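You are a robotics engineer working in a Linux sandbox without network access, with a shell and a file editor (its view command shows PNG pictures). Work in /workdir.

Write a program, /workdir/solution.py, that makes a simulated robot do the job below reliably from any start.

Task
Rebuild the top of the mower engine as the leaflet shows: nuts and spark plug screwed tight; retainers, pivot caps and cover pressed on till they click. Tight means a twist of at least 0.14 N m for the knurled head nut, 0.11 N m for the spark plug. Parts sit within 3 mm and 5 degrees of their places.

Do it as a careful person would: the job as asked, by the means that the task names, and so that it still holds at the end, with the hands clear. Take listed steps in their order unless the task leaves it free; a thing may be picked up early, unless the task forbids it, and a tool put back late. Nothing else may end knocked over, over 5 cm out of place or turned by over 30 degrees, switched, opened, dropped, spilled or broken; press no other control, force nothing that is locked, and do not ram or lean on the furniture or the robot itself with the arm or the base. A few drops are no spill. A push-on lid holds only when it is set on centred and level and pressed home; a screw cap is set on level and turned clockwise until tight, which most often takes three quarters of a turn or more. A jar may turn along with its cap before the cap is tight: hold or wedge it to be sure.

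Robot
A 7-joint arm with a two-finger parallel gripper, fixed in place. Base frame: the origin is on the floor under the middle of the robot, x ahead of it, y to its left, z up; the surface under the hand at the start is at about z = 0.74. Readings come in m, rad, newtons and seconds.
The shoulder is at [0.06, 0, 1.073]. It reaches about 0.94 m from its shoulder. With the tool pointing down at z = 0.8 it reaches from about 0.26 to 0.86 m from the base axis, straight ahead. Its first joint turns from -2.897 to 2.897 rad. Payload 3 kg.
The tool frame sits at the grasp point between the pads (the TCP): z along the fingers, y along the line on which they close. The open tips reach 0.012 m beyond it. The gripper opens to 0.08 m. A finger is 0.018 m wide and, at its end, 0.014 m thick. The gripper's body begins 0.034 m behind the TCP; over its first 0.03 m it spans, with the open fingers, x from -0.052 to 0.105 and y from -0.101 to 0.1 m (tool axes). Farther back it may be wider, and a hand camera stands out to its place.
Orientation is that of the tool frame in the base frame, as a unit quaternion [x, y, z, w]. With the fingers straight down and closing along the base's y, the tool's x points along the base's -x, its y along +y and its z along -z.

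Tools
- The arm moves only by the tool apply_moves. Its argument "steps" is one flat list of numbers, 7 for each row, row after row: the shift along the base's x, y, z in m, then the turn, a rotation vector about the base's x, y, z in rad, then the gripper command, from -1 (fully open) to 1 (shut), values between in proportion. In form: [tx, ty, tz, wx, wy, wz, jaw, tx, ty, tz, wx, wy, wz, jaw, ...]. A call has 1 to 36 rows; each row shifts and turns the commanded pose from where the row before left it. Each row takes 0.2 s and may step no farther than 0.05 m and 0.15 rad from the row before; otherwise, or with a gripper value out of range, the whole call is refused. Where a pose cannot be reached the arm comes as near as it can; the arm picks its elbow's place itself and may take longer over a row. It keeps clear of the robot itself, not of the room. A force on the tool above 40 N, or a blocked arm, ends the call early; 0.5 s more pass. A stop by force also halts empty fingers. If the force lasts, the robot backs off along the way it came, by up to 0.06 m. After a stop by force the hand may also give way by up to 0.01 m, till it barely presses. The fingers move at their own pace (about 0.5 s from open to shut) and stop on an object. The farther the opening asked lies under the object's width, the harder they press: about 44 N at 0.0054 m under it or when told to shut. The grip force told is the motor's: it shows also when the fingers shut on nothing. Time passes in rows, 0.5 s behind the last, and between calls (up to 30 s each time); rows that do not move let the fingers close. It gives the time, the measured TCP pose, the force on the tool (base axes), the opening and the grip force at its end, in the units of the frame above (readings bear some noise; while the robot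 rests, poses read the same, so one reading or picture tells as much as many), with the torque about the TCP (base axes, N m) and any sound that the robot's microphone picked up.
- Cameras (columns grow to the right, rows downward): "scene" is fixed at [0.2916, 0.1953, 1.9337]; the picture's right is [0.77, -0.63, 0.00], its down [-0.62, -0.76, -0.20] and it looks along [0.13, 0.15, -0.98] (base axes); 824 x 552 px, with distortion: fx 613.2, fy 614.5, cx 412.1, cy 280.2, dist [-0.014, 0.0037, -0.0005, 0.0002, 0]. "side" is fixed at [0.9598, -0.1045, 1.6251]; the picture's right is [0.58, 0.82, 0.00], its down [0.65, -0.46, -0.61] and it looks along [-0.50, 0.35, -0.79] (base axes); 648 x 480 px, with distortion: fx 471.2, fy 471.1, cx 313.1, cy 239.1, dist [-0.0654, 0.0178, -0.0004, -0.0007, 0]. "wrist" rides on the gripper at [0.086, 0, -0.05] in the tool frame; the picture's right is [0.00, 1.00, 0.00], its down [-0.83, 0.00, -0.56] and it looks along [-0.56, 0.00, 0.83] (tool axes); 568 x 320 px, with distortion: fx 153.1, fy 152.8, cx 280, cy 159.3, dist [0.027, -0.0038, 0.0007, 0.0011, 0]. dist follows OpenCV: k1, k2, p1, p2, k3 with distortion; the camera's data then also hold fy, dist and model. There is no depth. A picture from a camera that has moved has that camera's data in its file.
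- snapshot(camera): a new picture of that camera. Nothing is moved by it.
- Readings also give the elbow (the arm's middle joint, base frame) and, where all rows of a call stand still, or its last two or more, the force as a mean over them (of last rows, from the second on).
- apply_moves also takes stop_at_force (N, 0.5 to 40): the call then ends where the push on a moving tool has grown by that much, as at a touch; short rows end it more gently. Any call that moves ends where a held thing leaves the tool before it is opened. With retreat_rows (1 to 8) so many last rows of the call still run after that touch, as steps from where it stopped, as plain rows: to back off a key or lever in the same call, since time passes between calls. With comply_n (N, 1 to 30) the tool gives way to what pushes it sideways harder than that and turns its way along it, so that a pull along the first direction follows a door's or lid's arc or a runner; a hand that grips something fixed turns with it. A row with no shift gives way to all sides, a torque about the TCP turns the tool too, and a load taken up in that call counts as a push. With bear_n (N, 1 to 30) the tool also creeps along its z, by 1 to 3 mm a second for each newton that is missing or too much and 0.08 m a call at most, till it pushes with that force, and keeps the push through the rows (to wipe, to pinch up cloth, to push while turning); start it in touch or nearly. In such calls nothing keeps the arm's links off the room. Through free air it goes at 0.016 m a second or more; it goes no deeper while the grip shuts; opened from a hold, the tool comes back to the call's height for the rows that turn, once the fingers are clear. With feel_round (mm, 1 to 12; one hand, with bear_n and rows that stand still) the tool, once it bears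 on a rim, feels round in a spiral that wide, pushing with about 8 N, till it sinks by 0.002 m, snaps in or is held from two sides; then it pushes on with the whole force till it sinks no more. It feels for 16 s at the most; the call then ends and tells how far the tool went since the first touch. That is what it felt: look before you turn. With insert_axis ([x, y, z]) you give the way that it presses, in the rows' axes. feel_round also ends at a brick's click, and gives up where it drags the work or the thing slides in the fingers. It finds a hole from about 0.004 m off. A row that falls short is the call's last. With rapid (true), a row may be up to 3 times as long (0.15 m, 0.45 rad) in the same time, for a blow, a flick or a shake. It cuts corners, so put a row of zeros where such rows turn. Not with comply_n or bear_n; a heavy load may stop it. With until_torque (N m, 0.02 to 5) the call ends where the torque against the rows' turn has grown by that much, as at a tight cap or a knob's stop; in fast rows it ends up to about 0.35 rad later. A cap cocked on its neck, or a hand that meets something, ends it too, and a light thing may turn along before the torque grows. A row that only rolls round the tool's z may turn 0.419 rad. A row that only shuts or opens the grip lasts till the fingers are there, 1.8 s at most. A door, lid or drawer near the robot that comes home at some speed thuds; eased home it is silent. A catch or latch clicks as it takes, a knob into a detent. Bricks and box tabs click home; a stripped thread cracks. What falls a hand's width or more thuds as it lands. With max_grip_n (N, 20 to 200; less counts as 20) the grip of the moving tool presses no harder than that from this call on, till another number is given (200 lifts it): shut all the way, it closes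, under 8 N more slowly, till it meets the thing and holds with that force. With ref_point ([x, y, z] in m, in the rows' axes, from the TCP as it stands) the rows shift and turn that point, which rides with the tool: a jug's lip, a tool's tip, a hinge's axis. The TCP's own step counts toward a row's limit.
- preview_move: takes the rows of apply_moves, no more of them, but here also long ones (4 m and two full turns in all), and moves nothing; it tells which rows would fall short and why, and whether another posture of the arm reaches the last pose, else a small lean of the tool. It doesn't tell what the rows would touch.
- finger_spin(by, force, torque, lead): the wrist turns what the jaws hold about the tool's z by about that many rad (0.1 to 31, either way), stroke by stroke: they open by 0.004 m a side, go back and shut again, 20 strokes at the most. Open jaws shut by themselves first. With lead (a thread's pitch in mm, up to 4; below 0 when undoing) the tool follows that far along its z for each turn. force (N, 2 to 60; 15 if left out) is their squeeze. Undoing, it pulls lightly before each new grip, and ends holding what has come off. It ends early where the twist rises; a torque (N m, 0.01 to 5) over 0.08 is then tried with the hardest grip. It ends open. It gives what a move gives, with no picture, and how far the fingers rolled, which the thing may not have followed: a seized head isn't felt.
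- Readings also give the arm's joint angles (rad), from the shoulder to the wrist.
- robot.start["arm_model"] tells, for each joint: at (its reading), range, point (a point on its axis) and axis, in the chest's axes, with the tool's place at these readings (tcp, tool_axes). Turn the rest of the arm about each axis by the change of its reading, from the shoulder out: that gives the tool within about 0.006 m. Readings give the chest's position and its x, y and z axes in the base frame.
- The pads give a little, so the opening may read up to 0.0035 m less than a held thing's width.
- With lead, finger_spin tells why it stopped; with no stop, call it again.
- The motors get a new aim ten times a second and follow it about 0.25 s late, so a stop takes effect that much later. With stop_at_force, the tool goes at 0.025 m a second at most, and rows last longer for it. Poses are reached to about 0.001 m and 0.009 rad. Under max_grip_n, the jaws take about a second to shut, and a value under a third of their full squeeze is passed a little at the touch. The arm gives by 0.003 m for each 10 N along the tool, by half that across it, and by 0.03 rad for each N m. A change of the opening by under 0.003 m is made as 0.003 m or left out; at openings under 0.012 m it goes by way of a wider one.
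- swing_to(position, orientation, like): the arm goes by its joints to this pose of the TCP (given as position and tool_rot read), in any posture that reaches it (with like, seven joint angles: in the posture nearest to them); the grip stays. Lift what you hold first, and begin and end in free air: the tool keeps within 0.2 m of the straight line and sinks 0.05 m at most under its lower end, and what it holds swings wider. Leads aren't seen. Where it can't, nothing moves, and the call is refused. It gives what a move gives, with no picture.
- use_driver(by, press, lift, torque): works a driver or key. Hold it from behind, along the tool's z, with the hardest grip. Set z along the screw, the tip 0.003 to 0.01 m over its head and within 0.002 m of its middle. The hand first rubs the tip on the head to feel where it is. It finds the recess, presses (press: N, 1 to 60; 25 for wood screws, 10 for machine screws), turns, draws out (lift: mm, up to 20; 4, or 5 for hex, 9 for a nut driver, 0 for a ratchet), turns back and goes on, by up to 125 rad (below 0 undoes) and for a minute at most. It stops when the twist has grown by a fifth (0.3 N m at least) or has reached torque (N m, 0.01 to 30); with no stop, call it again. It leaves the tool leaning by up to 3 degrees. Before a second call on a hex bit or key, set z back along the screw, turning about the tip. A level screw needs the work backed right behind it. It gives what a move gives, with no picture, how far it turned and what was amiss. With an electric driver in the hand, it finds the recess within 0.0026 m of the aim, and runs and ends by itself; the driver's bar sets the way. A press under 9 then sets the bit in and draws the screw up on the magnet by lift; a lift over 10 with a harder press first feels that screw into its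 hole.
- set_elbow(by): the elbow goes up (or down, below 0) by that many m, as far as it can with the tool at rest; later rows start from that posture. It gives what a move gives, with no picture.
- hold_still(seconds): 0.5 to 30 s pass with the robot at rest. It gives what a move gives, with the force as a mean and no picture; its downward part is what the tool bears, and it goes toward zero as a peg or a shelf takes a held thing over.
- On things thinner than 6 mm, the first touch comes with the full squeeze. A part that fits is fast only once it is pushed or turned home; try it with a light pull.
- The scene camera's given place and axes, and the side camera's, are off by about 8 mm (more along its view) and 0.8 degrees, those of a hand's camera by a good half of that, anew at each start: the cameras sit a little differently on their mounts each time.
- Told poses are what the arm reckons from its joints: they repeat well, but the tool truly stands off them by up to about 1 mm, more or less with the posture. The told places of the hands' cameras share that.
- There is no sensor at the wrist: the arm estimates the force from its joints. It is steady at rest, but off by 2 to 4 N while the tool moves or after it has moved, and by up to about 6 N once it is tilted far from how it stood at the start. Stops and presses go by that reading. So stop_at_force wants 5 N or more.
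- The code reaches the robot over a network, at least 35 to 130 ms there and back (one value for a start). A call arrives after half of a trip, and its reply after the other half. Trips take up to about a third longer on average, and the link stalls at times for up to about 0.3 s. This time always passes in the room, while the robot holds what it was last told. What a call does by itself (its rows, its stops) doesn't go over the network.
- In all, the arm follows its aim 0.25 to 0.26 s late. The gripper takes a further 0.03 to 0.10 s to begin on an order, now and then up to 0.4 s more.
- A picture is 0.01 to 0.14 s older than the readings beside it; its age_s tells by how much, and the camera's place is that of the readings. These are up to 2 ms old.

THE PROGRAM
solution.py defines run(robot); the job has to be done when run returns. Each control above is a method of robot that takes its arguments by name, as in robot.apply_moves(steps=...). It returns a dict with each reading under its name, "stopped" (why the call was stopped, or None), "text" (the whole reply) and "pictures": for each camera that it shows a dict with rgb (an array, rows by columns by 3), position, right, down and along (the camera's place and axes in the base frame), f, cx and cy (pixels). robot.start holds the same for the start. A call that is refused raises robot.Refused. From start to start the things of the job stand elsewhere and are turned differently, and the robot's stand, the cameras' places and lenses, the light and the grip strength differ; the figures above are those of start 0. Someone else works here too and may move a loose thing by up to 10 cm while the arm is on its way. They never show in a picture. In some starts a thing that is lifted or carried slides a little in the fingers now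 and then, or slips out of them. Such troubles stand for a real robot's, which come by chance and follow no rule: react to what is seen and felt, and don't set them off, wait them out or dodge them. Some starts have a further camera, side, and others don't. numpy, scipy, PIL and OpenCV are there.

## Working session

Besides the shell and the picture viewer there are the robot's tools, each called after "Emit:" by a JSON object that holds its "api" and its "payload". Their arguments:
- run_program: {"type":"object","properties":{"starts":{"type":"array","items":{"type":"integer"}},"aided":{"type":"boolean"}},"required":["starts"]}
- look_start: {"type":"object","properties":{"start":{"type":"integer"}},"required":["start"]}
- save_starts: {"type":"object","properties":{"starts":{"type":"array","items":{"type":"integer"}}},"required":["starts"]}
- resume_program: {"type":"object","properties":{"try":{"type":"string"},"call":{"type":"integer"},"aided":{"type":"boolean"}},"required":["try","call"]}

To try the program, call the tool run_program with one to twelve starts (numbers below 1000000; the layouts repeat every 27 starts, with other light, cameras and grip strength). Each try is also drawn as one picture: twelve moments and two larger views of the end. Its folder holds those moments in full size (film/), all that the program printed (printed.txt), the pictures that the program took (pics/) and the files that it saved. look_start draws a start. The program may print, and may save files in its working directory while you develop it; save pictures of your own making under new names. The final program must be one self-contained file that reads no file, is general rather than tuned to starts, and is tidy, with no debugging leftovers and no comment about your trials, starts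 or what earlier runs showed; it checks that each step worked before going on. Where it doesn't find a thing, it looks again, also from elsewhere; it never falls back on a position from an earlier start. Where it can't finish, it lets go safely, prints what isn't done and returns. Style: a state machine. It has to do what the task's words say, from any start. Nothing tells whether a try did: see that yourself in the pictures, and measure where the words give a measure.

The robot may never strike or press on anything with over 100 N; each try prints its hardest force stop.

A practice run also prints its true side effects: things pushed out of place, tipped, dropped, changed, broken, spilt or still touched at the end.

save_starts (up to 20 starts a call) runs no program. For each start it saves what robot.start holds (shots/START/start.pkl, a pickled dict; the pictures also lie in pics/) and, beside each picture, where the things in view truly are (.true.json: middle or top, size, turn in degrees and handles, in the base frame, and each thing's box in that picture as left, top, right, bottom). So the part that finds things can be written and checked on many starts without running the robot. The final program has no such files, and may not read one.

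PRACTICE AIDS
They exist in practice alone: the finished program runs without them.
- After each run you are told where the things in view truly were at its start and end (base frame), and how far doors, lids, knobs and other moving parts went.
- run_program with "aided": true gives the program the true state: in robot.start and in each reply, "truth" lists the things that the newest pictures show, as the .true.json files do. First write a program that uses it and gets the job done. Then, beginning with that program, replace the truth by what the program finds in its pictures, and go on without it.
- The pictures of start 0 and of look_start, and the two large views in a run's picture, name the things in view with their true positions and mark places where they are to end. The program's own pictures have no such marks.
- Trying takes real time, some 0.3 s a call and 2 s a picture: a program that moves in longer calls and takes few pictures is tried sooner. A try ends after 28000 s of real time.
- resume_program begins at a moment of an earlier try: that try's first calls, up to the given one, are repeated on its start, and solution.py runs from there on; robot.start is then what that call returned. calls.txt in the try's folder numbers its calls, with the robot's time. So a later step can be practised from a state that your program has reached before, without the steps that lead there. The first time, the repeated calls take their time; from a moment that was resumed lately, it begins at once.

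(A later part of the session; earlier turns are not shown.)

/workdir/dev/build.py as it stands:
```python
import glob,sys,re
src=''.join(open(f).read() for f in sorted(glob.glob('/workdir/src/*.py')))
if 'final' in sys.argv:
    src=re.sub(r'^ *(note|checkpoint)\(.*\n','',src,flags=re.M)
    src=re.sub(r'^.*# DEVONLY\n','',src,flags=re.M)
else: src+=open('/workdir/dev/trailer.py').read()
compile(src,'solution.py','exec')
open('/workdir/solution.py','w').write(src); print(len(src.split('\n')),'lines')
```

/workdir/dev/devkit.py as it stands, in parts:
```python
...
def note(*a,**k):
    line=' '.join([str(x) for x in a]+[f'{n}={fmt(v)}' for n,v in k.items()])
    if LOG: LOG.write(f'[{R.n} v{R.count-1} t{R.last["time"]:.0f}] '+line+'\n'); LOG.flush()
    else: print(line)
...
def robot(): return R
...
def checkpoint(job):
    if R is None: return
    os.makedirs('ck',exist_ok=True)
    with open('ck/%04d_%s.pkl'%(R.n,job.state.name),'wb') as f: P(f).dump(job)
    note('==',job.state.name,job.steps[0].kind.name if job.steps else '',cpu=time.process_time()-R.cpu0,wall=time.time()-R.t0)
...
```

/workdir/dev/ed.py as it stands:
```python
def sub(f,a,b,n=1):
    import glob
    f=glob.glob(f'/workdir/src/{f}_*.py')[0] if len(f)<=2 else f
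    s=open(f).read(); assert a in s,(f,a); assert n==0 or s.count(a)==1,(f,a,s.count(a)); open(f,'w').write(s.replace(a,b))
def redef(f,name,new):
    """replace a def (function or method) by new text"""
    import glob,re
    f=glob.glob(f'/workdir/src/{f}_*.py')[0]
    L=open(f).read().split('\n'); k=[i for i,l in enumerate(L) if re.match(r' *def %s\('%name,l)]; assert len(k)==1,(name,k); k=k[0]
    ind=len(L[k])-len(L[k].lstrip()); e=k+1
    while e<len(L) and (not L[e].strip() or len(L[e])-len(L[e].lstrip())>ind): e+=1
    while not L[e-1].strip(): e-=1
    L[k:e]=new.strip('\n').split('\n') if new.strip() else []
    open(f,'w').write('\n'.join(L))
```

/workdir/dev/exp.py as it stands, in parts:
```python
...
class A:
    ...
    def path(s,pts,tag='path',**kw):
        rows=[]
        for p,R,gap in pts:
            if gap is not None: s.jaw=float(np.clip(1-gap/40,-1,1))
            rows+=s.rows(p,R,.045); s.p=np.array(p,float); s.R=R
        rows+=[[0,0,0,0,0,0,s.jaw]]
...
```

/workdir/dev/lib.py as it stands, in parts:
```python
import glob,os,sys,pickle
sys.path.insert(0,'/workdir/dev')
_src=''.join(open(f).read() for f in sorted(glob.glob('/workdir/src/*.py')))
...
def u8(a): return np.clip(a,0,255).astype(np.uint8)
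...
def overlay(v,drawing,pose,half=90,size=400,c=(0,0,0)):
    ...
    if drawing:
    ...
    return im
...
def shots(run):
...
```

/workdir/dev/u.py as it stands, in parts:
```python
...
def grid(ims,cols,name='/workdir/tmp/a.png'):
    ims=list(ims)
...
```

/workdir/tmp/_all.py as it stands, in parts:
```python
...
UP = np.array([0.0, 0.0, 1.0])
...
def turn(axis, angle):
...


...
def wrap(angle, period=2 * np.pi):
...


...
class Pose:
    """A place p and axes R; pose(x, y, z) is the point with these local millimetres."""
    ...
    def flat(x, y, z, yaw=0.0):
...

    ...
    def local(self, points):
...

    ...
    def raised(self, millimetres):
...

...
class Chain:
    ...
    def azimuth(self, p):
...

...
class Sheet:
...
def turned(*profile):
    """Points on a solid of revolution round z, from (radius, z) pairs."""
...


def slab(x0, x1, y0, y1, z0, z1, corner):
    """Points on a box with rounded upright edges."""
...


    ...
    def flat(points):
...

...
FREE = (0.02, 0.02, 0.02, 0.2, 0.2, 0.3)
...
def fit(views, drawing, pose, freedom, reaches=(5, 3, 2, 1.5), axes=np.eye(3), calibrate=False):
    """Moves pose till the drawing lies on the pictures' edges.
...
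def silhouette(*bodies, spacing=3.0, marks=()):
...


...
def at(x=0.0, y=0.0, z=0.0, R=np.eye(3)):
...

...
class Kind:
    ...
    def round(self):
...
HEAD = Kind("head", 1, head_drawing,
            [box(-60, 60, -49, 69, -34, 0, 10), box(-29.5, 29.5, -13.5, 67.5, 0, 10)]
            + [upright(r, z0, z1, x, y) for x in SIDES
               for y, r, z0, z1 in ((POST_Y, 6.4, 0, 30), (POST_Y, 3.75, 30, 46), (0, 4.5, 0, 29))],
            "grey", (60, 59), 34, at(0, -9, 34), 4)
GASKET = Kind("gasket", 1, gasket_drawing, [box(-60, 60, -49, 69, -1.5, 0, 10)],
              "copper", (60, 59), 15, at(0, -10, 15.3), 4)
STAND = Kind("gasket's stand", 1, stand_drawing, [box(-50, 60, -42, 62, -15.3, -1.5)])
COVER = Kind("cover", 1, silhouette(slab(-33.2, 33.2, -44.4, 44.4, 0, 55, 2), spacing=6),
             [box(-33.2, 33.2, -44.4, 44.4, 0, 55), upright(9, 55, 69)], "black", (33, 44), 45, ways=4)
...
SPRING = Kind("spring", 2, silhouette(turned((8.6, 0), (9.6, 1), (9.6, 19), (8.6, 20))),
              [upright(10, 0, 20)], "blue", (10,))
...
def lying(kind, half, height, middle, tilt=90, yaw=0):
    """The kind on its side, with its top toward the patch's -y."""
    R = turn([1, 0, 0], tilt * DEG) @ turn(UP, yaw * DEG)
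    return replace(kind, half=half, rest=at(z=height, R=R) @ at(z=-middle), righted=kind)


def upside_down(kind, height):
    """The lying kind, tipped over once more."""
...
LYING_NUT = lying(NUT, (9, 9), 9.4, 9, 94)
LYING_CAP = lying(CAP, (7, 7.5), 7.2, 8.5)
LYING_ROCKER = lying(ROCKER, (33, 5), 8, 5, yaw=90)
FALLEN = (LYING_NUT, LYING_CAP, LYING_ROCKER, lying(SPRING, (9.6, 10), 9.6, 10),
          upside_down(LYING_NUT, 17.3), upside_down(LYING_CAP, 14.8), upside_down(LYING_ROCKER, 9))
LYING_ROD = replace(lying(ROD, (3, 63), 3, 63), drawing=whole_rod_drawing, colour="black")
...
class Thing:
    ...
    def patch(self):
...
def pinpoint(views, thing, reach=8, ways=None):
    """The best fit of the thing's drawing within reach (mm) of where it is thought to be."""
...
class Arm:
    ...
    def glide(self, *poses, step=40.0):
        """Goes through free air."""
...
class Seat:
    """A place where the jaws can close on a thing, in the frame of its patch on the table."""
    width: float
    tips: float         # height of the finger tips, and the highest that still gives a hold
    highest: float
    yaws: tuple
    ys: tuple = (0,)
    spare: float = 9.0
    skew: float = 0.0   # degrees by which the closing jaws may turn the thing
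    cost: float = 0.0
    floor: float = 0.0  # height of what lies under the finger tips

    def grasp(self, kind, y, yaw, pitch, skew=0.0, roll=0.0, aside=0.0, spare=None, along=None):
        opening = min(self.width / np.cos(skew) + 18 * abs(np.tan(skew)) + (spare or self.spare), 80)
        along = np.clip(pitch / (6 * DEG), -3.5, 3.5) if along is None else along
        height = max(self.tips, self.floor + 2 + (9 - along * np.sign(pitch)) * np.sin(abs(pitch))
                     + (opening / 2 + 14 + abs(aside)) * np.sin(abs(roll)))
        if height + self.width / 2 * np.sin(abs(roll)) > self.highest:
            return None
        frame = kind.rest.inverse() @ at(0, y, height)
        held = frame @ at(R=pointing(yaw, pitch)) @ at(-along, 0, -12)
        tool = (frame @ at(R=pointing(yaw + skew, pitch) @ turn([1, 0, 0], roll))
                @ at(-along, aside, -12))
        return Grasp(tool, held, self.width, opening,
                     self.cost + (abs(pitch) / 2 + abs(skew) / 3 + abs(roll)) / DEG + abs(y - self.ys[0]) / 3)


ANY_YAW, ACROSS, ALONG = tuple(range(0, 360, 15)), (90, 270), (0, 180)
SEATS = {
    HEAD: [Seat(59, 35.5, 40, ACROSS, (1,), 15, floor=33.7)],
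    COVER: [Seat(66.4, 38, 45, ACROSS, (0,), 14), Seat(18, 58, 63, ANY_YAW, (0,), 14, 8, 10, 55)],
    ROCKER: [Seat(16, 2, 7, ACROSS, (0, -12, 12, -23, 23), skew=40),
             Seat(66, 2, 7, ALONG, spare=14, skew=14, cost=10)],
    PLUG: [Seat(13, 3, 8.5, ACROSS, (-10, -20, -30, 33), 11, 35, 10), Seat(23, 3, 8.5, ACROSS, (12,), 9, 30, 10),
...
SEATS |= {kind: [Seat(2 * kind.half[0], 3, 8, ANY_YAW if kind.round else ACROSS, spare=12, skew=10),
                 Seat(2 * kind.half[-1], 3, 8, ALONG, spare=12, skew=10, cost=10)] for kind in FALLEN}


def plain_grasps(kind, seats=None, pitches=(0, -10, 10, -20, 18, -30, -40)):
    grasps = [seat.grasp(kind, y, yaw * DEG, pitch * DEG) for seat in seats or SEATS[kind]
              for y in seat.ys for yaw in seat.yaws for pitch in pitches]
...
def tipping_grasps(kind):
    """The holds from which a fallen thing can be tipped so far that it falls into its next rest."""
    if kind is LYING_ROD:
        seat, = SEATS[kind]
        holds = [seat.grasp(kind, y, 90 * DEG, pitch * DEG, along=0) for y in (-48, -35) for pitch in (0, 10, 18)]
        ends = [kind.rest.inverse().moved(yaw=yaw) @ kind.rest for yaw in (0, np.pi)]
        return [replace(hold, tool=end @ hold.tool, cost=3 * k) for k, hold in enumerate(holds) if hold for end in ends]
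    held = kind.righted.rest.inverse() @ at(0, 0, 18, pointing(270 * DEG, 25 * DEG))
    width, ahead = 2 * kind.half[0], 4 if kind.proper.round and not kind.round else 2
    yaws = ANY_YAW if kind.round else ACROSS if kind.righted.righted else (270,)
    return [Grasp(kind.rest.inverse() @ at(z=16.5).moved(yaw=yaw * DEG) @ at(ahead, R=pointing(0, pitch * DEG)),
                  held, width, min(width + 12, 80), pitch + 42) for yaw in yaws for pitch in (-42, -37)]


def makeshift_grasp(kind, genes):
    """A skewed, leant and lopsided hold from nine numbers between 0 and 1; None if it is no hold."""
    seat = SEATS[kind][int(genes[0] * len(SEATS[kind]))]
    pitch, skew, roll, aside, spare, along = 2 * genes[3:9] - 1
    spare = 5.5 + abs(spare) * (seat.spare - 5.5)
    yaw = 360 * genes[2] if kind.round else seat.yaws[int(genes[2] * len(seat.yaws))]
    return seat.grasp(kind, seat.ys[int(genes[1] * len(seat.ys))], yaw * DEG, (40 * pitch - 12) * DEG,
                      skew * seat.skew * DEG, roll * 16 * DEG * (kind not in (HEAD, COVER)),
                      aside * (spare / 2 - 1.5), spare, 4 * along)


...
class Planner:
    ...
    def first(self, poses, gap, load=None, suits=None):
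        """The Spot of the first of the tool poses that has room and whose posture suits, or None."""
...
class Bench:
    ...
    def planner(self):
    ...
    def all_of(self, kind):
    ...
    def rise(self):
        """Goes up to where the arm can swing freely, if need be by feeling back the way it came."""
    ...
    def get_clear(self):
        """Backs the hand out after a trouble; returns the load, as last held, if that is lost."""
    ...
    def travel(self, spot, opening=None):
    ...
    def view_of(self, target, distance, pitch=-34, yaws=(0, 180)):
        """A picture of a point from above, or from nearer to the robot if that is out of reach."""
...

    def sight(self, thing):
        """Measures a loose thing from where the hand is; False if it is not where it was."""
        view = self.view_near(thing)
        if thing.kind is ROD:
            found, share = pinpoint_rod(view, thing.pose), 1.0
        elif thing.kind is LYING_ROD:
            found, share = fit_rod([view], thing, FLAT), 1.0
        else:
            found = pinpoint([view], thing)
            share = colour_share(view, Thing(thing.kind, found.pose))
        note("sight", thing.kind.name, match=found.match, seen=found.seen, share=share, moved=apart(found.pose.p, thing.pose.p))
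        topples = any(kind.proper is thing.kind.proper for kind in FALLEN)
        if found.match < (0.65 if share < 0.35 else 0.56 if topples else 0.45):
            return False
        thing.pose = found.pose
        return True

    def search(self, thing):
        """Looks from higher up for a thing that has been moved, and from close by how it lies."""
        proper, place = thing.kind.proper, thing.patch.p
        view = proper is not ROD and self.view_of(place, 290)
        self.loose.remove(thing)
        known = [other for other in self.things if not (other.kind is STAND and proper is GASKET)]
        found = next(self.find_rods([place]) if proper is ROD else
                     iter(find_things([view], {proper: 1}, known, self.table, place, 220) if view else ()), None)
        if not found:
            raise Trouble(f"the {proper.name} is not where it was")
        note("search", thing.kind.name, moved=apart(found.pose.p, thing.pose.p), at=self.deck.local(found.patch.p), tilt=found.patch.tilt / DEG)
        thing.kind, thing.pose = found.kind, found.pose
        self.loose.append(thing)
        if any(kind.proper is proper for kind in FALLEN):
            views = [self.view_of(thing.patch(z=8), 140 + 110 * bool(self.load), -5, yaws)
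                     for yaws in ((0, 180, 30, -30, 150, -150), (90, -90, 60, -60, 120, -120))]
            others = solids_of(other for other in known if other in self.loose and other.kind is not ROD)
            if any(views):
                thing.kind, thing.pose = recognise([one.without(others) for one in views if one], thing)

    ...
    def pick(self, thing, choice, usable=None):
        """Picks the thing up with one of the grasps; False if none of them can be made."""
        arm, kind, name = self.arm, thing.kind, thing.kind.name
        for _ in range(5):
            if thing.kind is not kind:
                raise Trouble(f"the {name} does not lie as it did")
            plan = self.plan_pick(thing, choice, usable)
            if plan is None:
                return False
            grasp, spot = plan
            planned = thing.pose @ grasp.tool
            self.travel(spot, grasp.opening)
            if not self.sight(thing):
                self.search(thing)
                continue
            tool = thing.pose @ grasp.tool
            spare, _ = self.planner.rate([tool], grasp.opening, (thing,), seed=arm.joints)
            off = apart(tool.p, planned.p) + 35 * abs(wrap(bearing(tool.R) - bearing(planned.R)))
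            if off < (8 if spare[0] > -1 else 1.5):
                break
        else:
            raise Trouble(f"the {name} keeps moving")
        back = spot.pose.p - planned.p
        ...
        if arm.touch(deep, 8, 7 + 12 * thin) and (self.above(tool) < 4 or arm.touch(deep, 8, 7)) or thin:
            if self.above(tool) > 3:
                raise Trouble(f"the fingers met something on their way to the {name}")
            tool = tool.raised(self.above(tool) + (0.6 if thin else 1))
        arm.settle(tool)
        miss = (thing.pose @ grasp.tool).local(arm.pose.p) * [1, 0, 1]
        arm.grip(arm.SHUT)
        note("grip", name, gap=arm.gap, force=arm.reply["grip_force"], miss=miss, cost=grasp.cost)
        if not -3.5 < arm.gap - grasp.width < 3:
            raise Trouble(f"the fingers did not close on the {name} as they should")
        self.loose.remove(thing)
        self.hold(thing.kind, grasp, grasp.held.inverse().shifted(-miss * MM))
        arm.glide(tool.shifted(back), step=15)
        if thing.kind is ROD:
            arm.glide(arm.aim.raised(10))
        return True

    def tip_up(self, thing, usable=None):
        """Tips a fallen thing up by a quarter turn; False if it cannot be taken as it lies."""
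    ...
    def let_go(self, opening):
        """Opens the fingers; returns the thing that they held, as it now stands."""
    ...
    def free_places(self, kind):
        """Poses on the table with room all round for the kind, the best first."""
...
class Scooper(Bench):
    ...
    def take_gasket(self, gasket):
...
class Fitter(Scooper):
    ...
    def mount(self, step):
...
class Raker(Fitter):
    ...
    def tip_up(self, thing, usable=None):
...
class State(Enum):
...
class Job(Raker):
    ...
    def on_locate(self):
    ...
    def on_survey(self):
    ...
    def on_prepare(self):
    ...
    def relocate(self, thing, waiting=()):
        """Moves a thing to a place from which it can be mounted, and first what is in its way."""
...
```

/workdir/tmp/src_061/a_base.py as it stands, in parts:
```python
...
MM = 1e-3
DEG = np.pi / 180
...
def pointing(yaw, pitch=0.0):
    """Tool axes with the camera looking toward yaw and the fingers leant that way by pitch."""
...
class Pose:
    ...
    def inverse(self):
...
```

View /workdir/tmp/a.png

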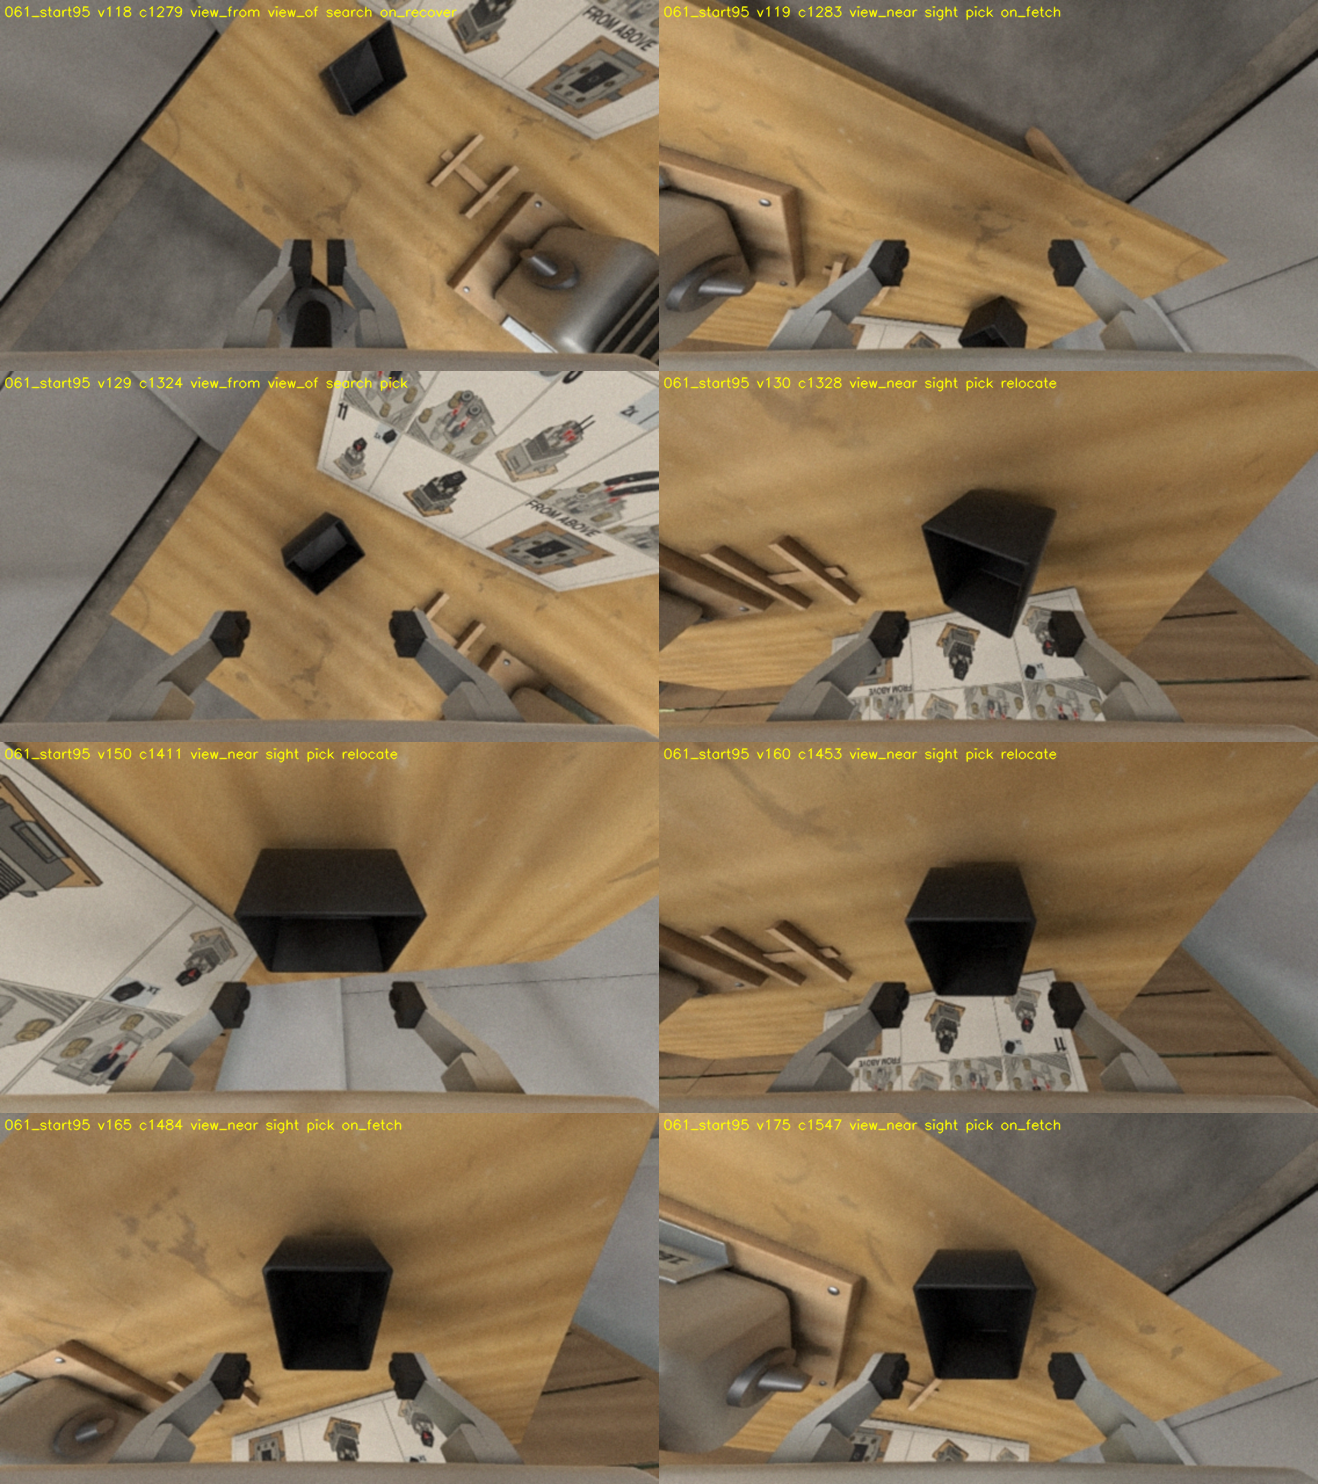

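```bash
cd /workdir && python - <<'E'
import sys; sys.path.insert(0,'/workdir/dev')
from ed import *
sub('e','''COVER = Kind("cover", 1, silhouette(slab(-33.2, 33.2, -44.4, 44.4, 0, 55, 2), spacing=6),''',
'''COVER = Kind("cover", 1, silhouette(slab(-33.2, 33.2, -44.4, 44.4, 0, 55, 2), turned((9, 55), (9, 69)), spacing=5),''')
sub('e','''    return replace(kind, half=half, rest=at(z=height, R=R) @ at(z=-middle), righted=kind)''',
'''    return replace(kind, half=half, rest=at(z=height, R=R) @ at(z=-middle), ways=1, righted=kind)''')
sub('e','''FALLEN = (LYING_NUT, LYING_CAP, LYING_ROCKER, lying(SPRING, (9.6, 10), 9.6, 10),
          upside_down(LYING_NUT, 17.3), upside_down(LYING_CAP, 14.8), upside_down(LYING_ROCKER, 9))''',
'''LYING_COVERS = (lying(COVER, (33.2, 28), 44.4, 27.5), lying(COVER, (44.4, 28), 33.2, 27.5, yaw=90))
UPTURNED_COVERS = (replace(lying(COVER, (33.2, 44), 41.5, 27.5, 180), righted=LYING_COVERS[0]),
                   replace(lying(COVER, (33.2, 50), 41.9, 27.5, 158.4), righted=LYING_COVERS[0]),
                   replace(lying(COVER, (44.4, 42), 40.4, 27.5, 150, 90), righted=LYING_COVERS[1]))
FALLEN = (LYING_NUT, LYING_CAP, LYING_ROCKER, lying(SPRING, (9.6, 10), 9.6, 10), *LYING_COVERS, *UPTURNED_COVERS,
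          upside_down(LYING_NUT, 17.3), upside_down(LYING_CAP, 14.8), upside_down(LYING_ROCKER, 9))''')
sub('h','''    floor: float = 0.0  # height of what lies under the finger tips
''','''    floor: float = 0.0  # height of what lies under the finger tips
    x: float = 0.0
''')
sub('h','''        frame = kind.rest.inverse() @ at(0, y, height)''','''        frame = kind.rest.inverse() @ at(self.x, y, height)''')
sub('h','''Seat(2 * kind.half[-1], 3, 8, ALONG, spare=12, skew=10, cost=10)] for kind in FALLEN}
''','''Seat(2 * kind.half[-1], 3, 8, ALONG, spare=12, skew=10, cost=10)] for kind in FALLEN}
SEATS |= {kind: [Seat(55, top - 12, top - 5, ALONG, spare=16)] for kind, top in zip(LYING_COVERS, (88.8, 66.4))}
SEATS |= {kind: [Seat(2.8, 54, 58, ACROSS, (5,), 18, x=side * (kind.half[0] - 1.4)) for side in (1, -1)]
          for kind in UPTURNED_COVERS}
''')
sub('h','''    held = kind.righted.rest.inverse() @ at(0, 0, 18, pointing(270 * DEG, 25 * DEG))''',
'''    if kind in LYING_COVERS:
        knob = Seat(18, kind.rest.p[2] / MM - 8, 45, ACROSS, spare=14)
        return [knob.grasp(kind, -34, 270 * DEG, pitch * DEG, along=0) for pitch in (-48, -55)]
    if kind in UPTURNED_COVERS:
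        return [wall.grasp(kind, *wall.ys, 90 * DEG, kind.rest.tilt - pitch * DEG, along=0)
                for wall in SEATS[kind] for pitch in (140, 133)]
    held = kind.righted.rest.inverse() @ at(0, 0, 18, pointing(270 * DEG, 25 * DEG))''')
sub('h','''(kind not in (HEAD, COVER))''','''(kind.proper not in (HEAD, COVER))''')
sub('i','''    def sight(self, thing):
        """Measures a loose thing from where the hand is; False if it is not where it was."""''','''    def sight(self, thing, strictly=False):
        """Measures a loose thing from where the hand is; False if it is not where or as it was."""''')
sub('i','''        if found.match < (0.65 if share < 0.35 else 0.56 if topples else 0.45):''','''        if found.match < (0.8 if strictly else 0.65 if share < 0.35 else 0.56 if topples else 0.45):''')
sub('i','''        for _ in range(5):
            if thing.kind is not kind:''','''        for attempt in range(5):
            if thing.kind is not kind:''')
sub('i','''            if not self.sight(thing):
                self.search(thing)
                continue''','''            if not self.sight(thing, kind is COVER and not attempt):   # its outline is much the same any way up
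                self.search(thing)
                continue''')
sub('i','''known, self.table, place, 220) if view''','''known, self.table, place, 300) if view''')
sub('i','''140 + 110 * bool(self.load), -5, yaws)''','''250 if self.load or proper is COVER else 140, -5, yaws)''')
sub('i','''        if not -3.5 < arm.gap - grasp.width < 3:''','''        if not max(grasp.width - 3.5, grasp.width / 3) < arm.gap < grasp.width + 3:''')
E
grep -n "def tilt" -A3 src/a_base.py; grep -n "\.ways\|ways=" src/*.py
cat > tmp/c1.py <<'E'
import sys,time; sys.path.insert(0,'/workdir/dev')
from lib import *
V=shots('061_start95')
ims=[]
for idx in [(129,130),(129,128),(130,134),(145,149),(150,160),(165,),(175,176)]:
    vs=[V[i] for i in idx]
    th=[t for t in vs[-1].things if t.kind is COVER][0]
    t0=time.time(); out=[]
    for kind in [COVER]+[k for k in FALLEN if k.proper is COVER]:
        f=pinpoint(vs,Thing(kind,th.patch@kind.rest),12,12); out.append((f.match,kind,f))
    print(idx,[f'{k.rest.tilt/DEG:.0f}:{m:.2f}' for m,k,f in out],round(time.time()-t0,1))
    m,k,f=max(out,key=lambda e:e[0])
    g=fit(vs,k.drawing,f.pose,FREE,(3,2,1.5,1.5)); print('   free',g.match,g.pose.tilt/DEG,g.pose(z=27.5)[2]*1e3-740)
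    ims+=[overlay(v,k.drawing,f.pose,80,300,(0,0,27)) for v in vs]
grid(ims,5)
E
python tmp/c1.py
```

```text
77:    def tilt(self):
78-        return np.arccos(np.clip(self.R[2, 2], -1, 1))
79-
80-    def __call__(self, x=0.0, y=0.0, z=0.0):
src/e_parts.py:144:             [box(-33.2, 33.2, -44.4, 44.4, 0, 55), upright(9, 55, 69)], "black", (33, 44), 45, ways=4)
src/e_parts.py:146:              "pale", (80, 30), HOLDER_TOP, ways=2)
src/e_parts.py:171:    return replace(kind, half=half, rest=at(z=height, R=R) @ at(z=-middle), ways=1, righted=kind)
src/f_find.py:127:def pinpoint(views, thing, reach=8, ways=None):
src/f_find.py:129:    kind, ways, fits = thing.kind, ways or thing.kind.ways, []
(129, 130) ['0:0.37', '90:0.45', '90:0.42', '180:0.38', '158:0.39', '150:0.78'] 2.6
   free 0.9029850746268657 151.6548690123643 39.14540604371234
(129, 128) ['0:0.43', '90:0.45', '90:0.47', '180:0.44', '158:0.39', '150:0.73'] 2.5
   free 0.8805970149253731 152.17893952458385 39.13869679143647
(130, 134) ['0:0.50', '90:0.41', '90:0.52', '180:0.48', '158:0.46', '150:0.80'] 2.4
   free 0.8955223880597015 151.5680416618519 39.26264335171004
(145, 149) ['0:0.60', '90:0.65', '90:0.69', '180:0.88', '158:0.45', '150:0.46'] 2.6
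   free 0.8688524590163934 179.63284937533064 41.750773121753014
(150, 160) ['0:0.60', '90:0.45', '90:0.60', '180:0.67', '158:0.39', '150:0.45'] 2.5
   free 0.680327868852459 179.51283672166574 41.838877667926795
(165,) ['0:0.61', '90:0.65', '90:0.73', '180:0.74', '158:0.51', '150:0.43'] 1.3
   free 0.8852459016393442 178.97726517725866 41.87039203993618
(175, 176) ['0:0.62', '90:0.53', '90:0.76', '180:0.95', '158:0.58', '150:0.27'] 2.6
   free 0.9512195121951219 179.21978231529735 41.88144505320008
```

View /workdir/tmp/a.png

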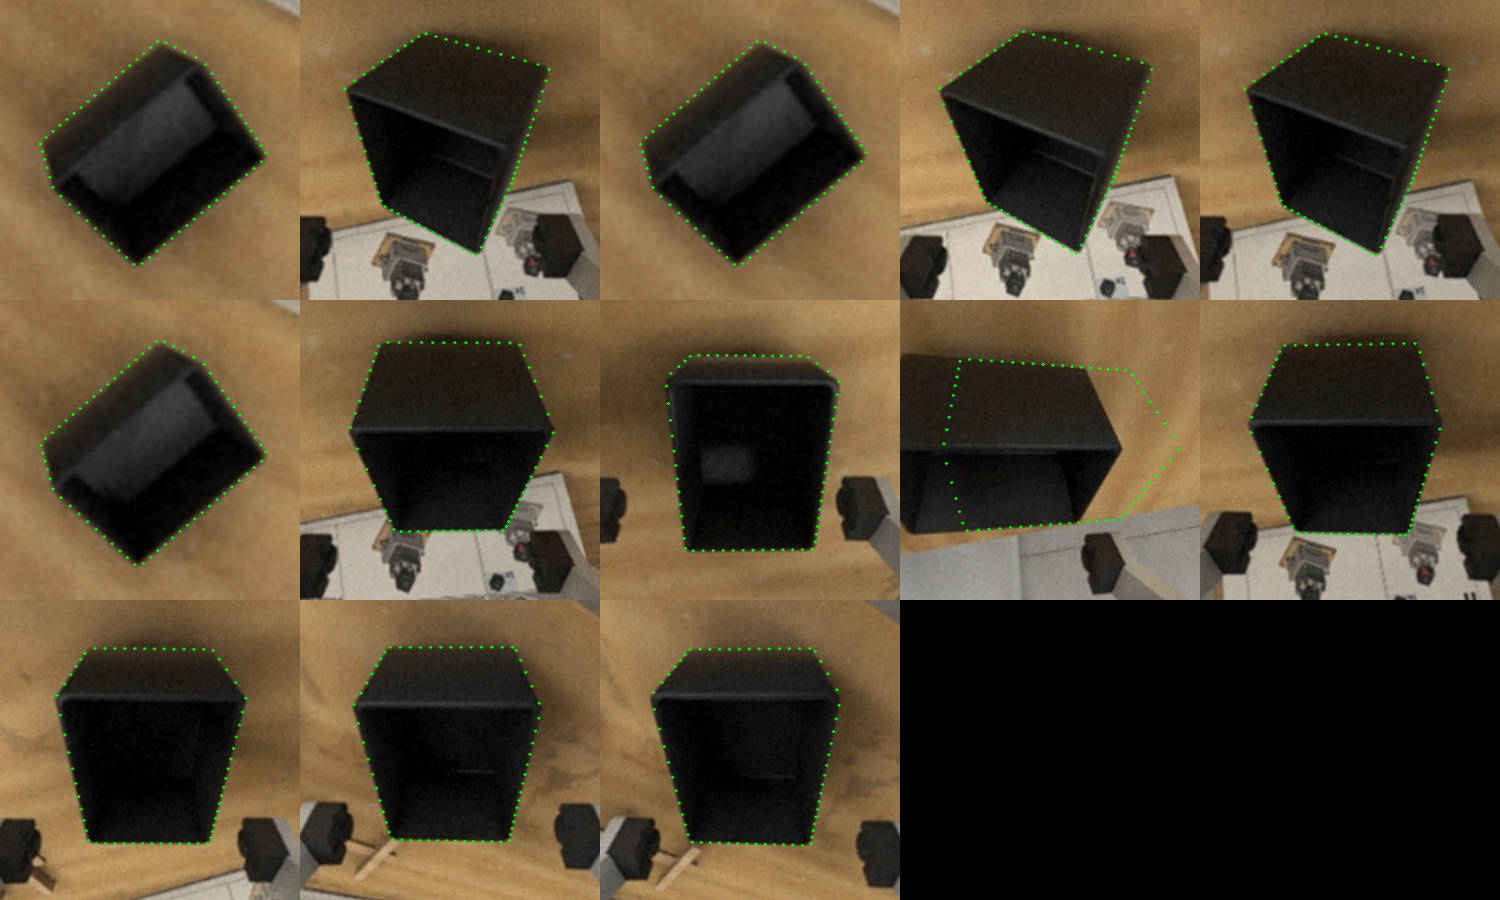

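```bash
cd /workdir && grep -h "grip cover" runs/*/notes.txt | awk '{print $6}' | sort | uniq -c | tr '\n' ' '; python - <<'E'
import sys; sys.path.insert(0,'/workdir/dev')
from ed import *
sub('e','41.9, 27.5, 158.4','40.8, 27.5, 159.5')
sub('e','40.4, 27.5, 150, 90','39.2, 27.5, 151.7, 90')
E
cat > tmp/c2.py <<'E'
import sys,time; sys.path.insert(0,'/workdir/dev')
from lib import *
ims=[]
for run in ('061_start95','061_start84','061_start90','061_start101'):
    V=shots(run)
    for v in V:
        if v.step and v.step.kind is COVER and ('sight' in v.tag or 'inspect' in v.tag) and len(ims)<10 and v.call<1272:
            th=[t for t in v.things if t.kind is COVER][0]
            f=pinpoint([v],th); print(run,v.tag[:20],f.match)
            im=overlay(v,COVER.drawing,f.pose,70,300,(0,0,40)); ims.append(u8((im/255.)**.6*255))
grid(ims,5)
E
python tmp/c2.py; cat tmp/hook_rods.py | head -40; cat dev/trailer.py; grep -n "hook" -B3 -A10 dev/devkit.py | head -60
```

```text
      1 gap=17.1       6 gap=17.2       1 gap=2.8       1 gap=20.5       1 gap=66.7      15 gap=66.8      12 gap=66.9      37 gap=67.0       6 gap=67.1       3 gap=67.2       2 gap=67.4       1 gap=71.4 061_start95 view_near sight pick 0.967741935483871
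061_start95 view_near sight pick 0.9838709677419355
061_start84 view_near sight pick 0.9838709677419355
061_start84 inspect on_check run 0.7741935483870968
061_start90 view_near sight pick 0.9838709677419355
061_start90 inspect on_check run 0.9032258064516129
061_start101 view_near sight pick 0.9838709677419355
061_start101 inspect on_check run 0.6451612903225806
job.on_locate(); job.on_survey()
checkpoint(job)
dice=np.random.default_rng(int(abs(job.deck.p[0])*1e5))
def TRUTH(name):
    for x in job.arm.robot.r.snapshot(camera='scene').get('truth') or []:
        if x['name']==name: note('TRUTH',name,job.deck.local(np.array(x['centre'])).round())
hard=[t for t in job.loose if t.kind in (ROCKER,PLUG) and apart(t.patch.p,job.deck(*((-22,149) if t.kind is ROCKER else (307,165))))<25]
try:
  for t in hard: job.relocate(t)
except Trouble as e:
  note('TROUBLE',e); job.get_clear()
for k,rod in enumerate([] if hard else job.all_of(ROD)):
  try:
    checkpoint(job)
    if not job.pick(rod,plain_grasps(ROD)): note('NOPICK'); continue
    if k==0: job.arm.glide(job.arm.aim.raised(-dice.choice([15,0])))
    else: job.rise()
    lost=job.let_go(16)
    job.arm.robot.hold_still(seconds=2.0)
    job.get_clear(); TRUTH('push rod')
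    lost.pose = Pose.flat(*lost.patch.p[:2], job.level, lost.patch.yaw) @ lost.kind.rest
    job.loose.append(lost); checkpoint(job)
    job.search(lost); note('FOUND',lost.kind is LYING_ROD)
    for _ in range(3):
      for t in [t for t in job.loose if t.kind is LYING_ROD][:1]:
        checkpoint(job); ok=job.tip_up(t); note('TIPUP',ok)
        if not ok: job.relocate(t)
  except Trouble as e:
    note('TROUBLE',e); job.get_clear()
    if job.load: break
checkpoint(job)
job.rise()
job.state=State.DONE


# ---- development only
import sys as _sys
_sys.path.insert(0, '/workdir/dev')
import devkit as _dk
_dk.G = globals()
note, checkpoint, run = _dk.note, _dk.checkpoint, _dk.run
74-        if abs(np.array(robot.start['position'])-job.arm.pose.p).max()>.002: print('RESUME MISMATCH',robot.start['position'],job.arm.pose.p); return
75-    else: job=G['Job'](R)
76-    R.job=job; job.chain.effort=0
77:    if os.path.exists('/workdir/tmp/hook.py'): G['job']=job; exec(open('/workdir/tmp/hook.py').read(),G)
78-    job.run()
```

View /workdir/tmp/a.png

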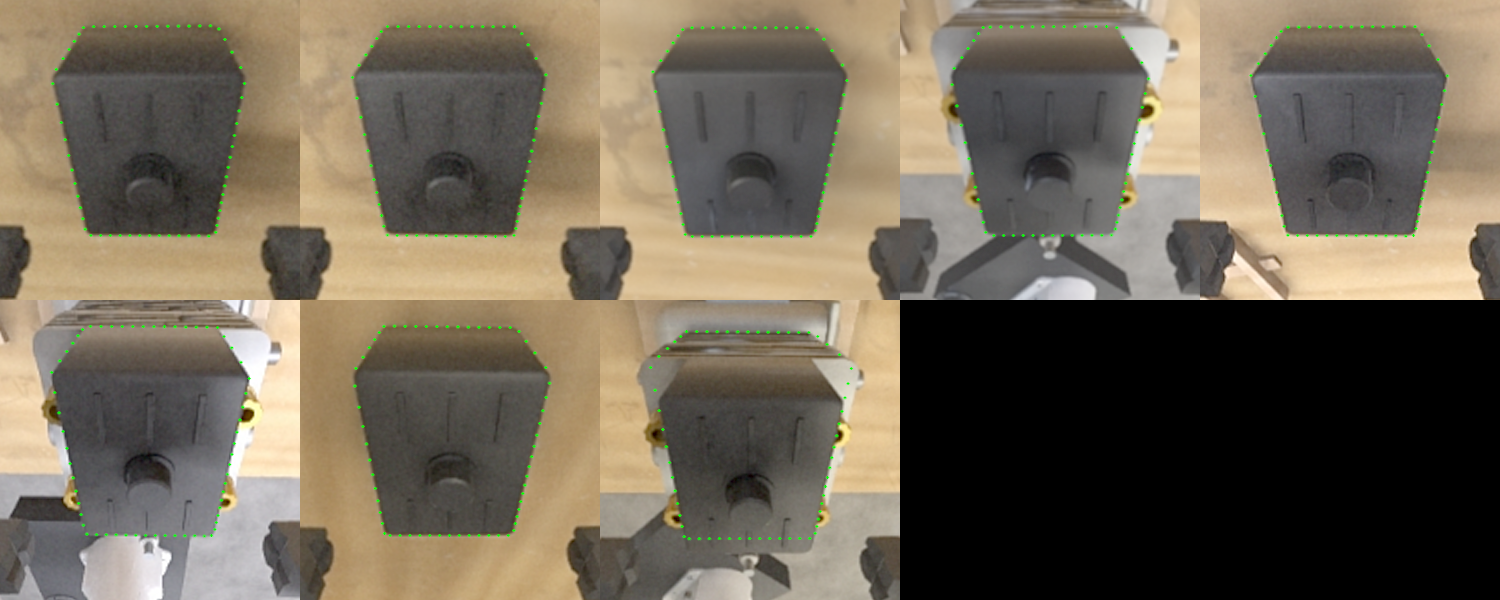

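```bash
cd /workdir && cat > tmp/hook_cover.py <<'E'
job.on_locate(); job.on_survey()
checkpoint(job)
dice=np.random.default_rng(int(abs(job.deck.p[0])*1e5)+int(job.arm.mount[0]*1e7)%1000)
def TRUTH(name):
    for x in job.arm.robot.r.snapshot(camera='scene').get('truth') or []:
        if x['name']==name: note('TRUTH',name,job.deck.local(np.array(x['centre'])).round(), {k:v for k,v in x.items() if k not in('name','centre','box')})
try:
    job.on_prepare(); (g,),(st,)=job.all_of(GASKET),job.all_of(STAND)
    job.take_gasket(g)
    h=dice.choice([-25,-10,0,20,60]); job.arm.glide(job.arm.aim.raised(h)); note('DROP AT',40+h)
    lost=job.let_go(14); job.arm.robot.hold_still(seconds=2.0); job.get_clear(); TRUTH('copper head gasket'); note('STAND',job.deck.local(st.pose.p),wrap(st.pose.yaw-job.deck.yaw)/DEG)
    job.view_of(st.pose.p,290); job.view_of(st.pose.p,200,-5,(0,180)); job.view_of(st.pose.p,200,-5,(90,-90))
    job.loose.append(Thing(GASKET,st.pose)); checkpoint(job)
except Trouble as e:
    note('TROUBLE',e); job.get_clear()
job.kept_free=[]
for k in range(2):
  try:
    c,=job.all_of(COVER)
    if c.kind is not COVER: break
    if not job.pick(c,plain_grasps(COVER)): note('NOPICK'); break
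    job.rise()
    for poses in job.free_places(COVER):
        p=poses[0].p
        spot=job.planner.first([Pose(p+dice.uniform(.16,.3)*UP,pointing(job.chain.azimuth(p)+y,-dice.uniform(20,80)*DEG)@turn([0,0,1],dice.uniform(-1,1))) for y in (0,0,0,np.pi)],job.arm.gap,job.load)
        if spot: break
    job.travel(spot)
    lost=job.let_go(80); job.arm.robot.hold_still(seconds=2.0); job.get_clear()
    lost.pose = Pose.flat(*lost.patch.p[:2], job.level, lost.patch.yaw) @ lost.kind.rest
    job.loose.append(lost); checkpoint(job)
    job.search(lost); note('FOUND',lost.kind.rest.tilt/DEG,lost.kind.half)
    for _ in range(4):
      for t in [t for t in job.all_of(COVER) if t.kind.righted]:
        checkpoint(job); ok=job.tip_up(t); note('TIPUP',ok,[x.kind.rest.tilt/DEG for x in job.all_of(COVER)])
        if not ok: job.relocate(t)
  except (Trouble,ValueError) as e:
    note('TROUBLE',e); job.get_clear()
    if job.load: break
checkpoint(job)
job.rise()
job.state=State.DONE
E
cp tmp/hook_cover.py tmp/hook.py; python dev/build.py
```

```text
2863 lines
```

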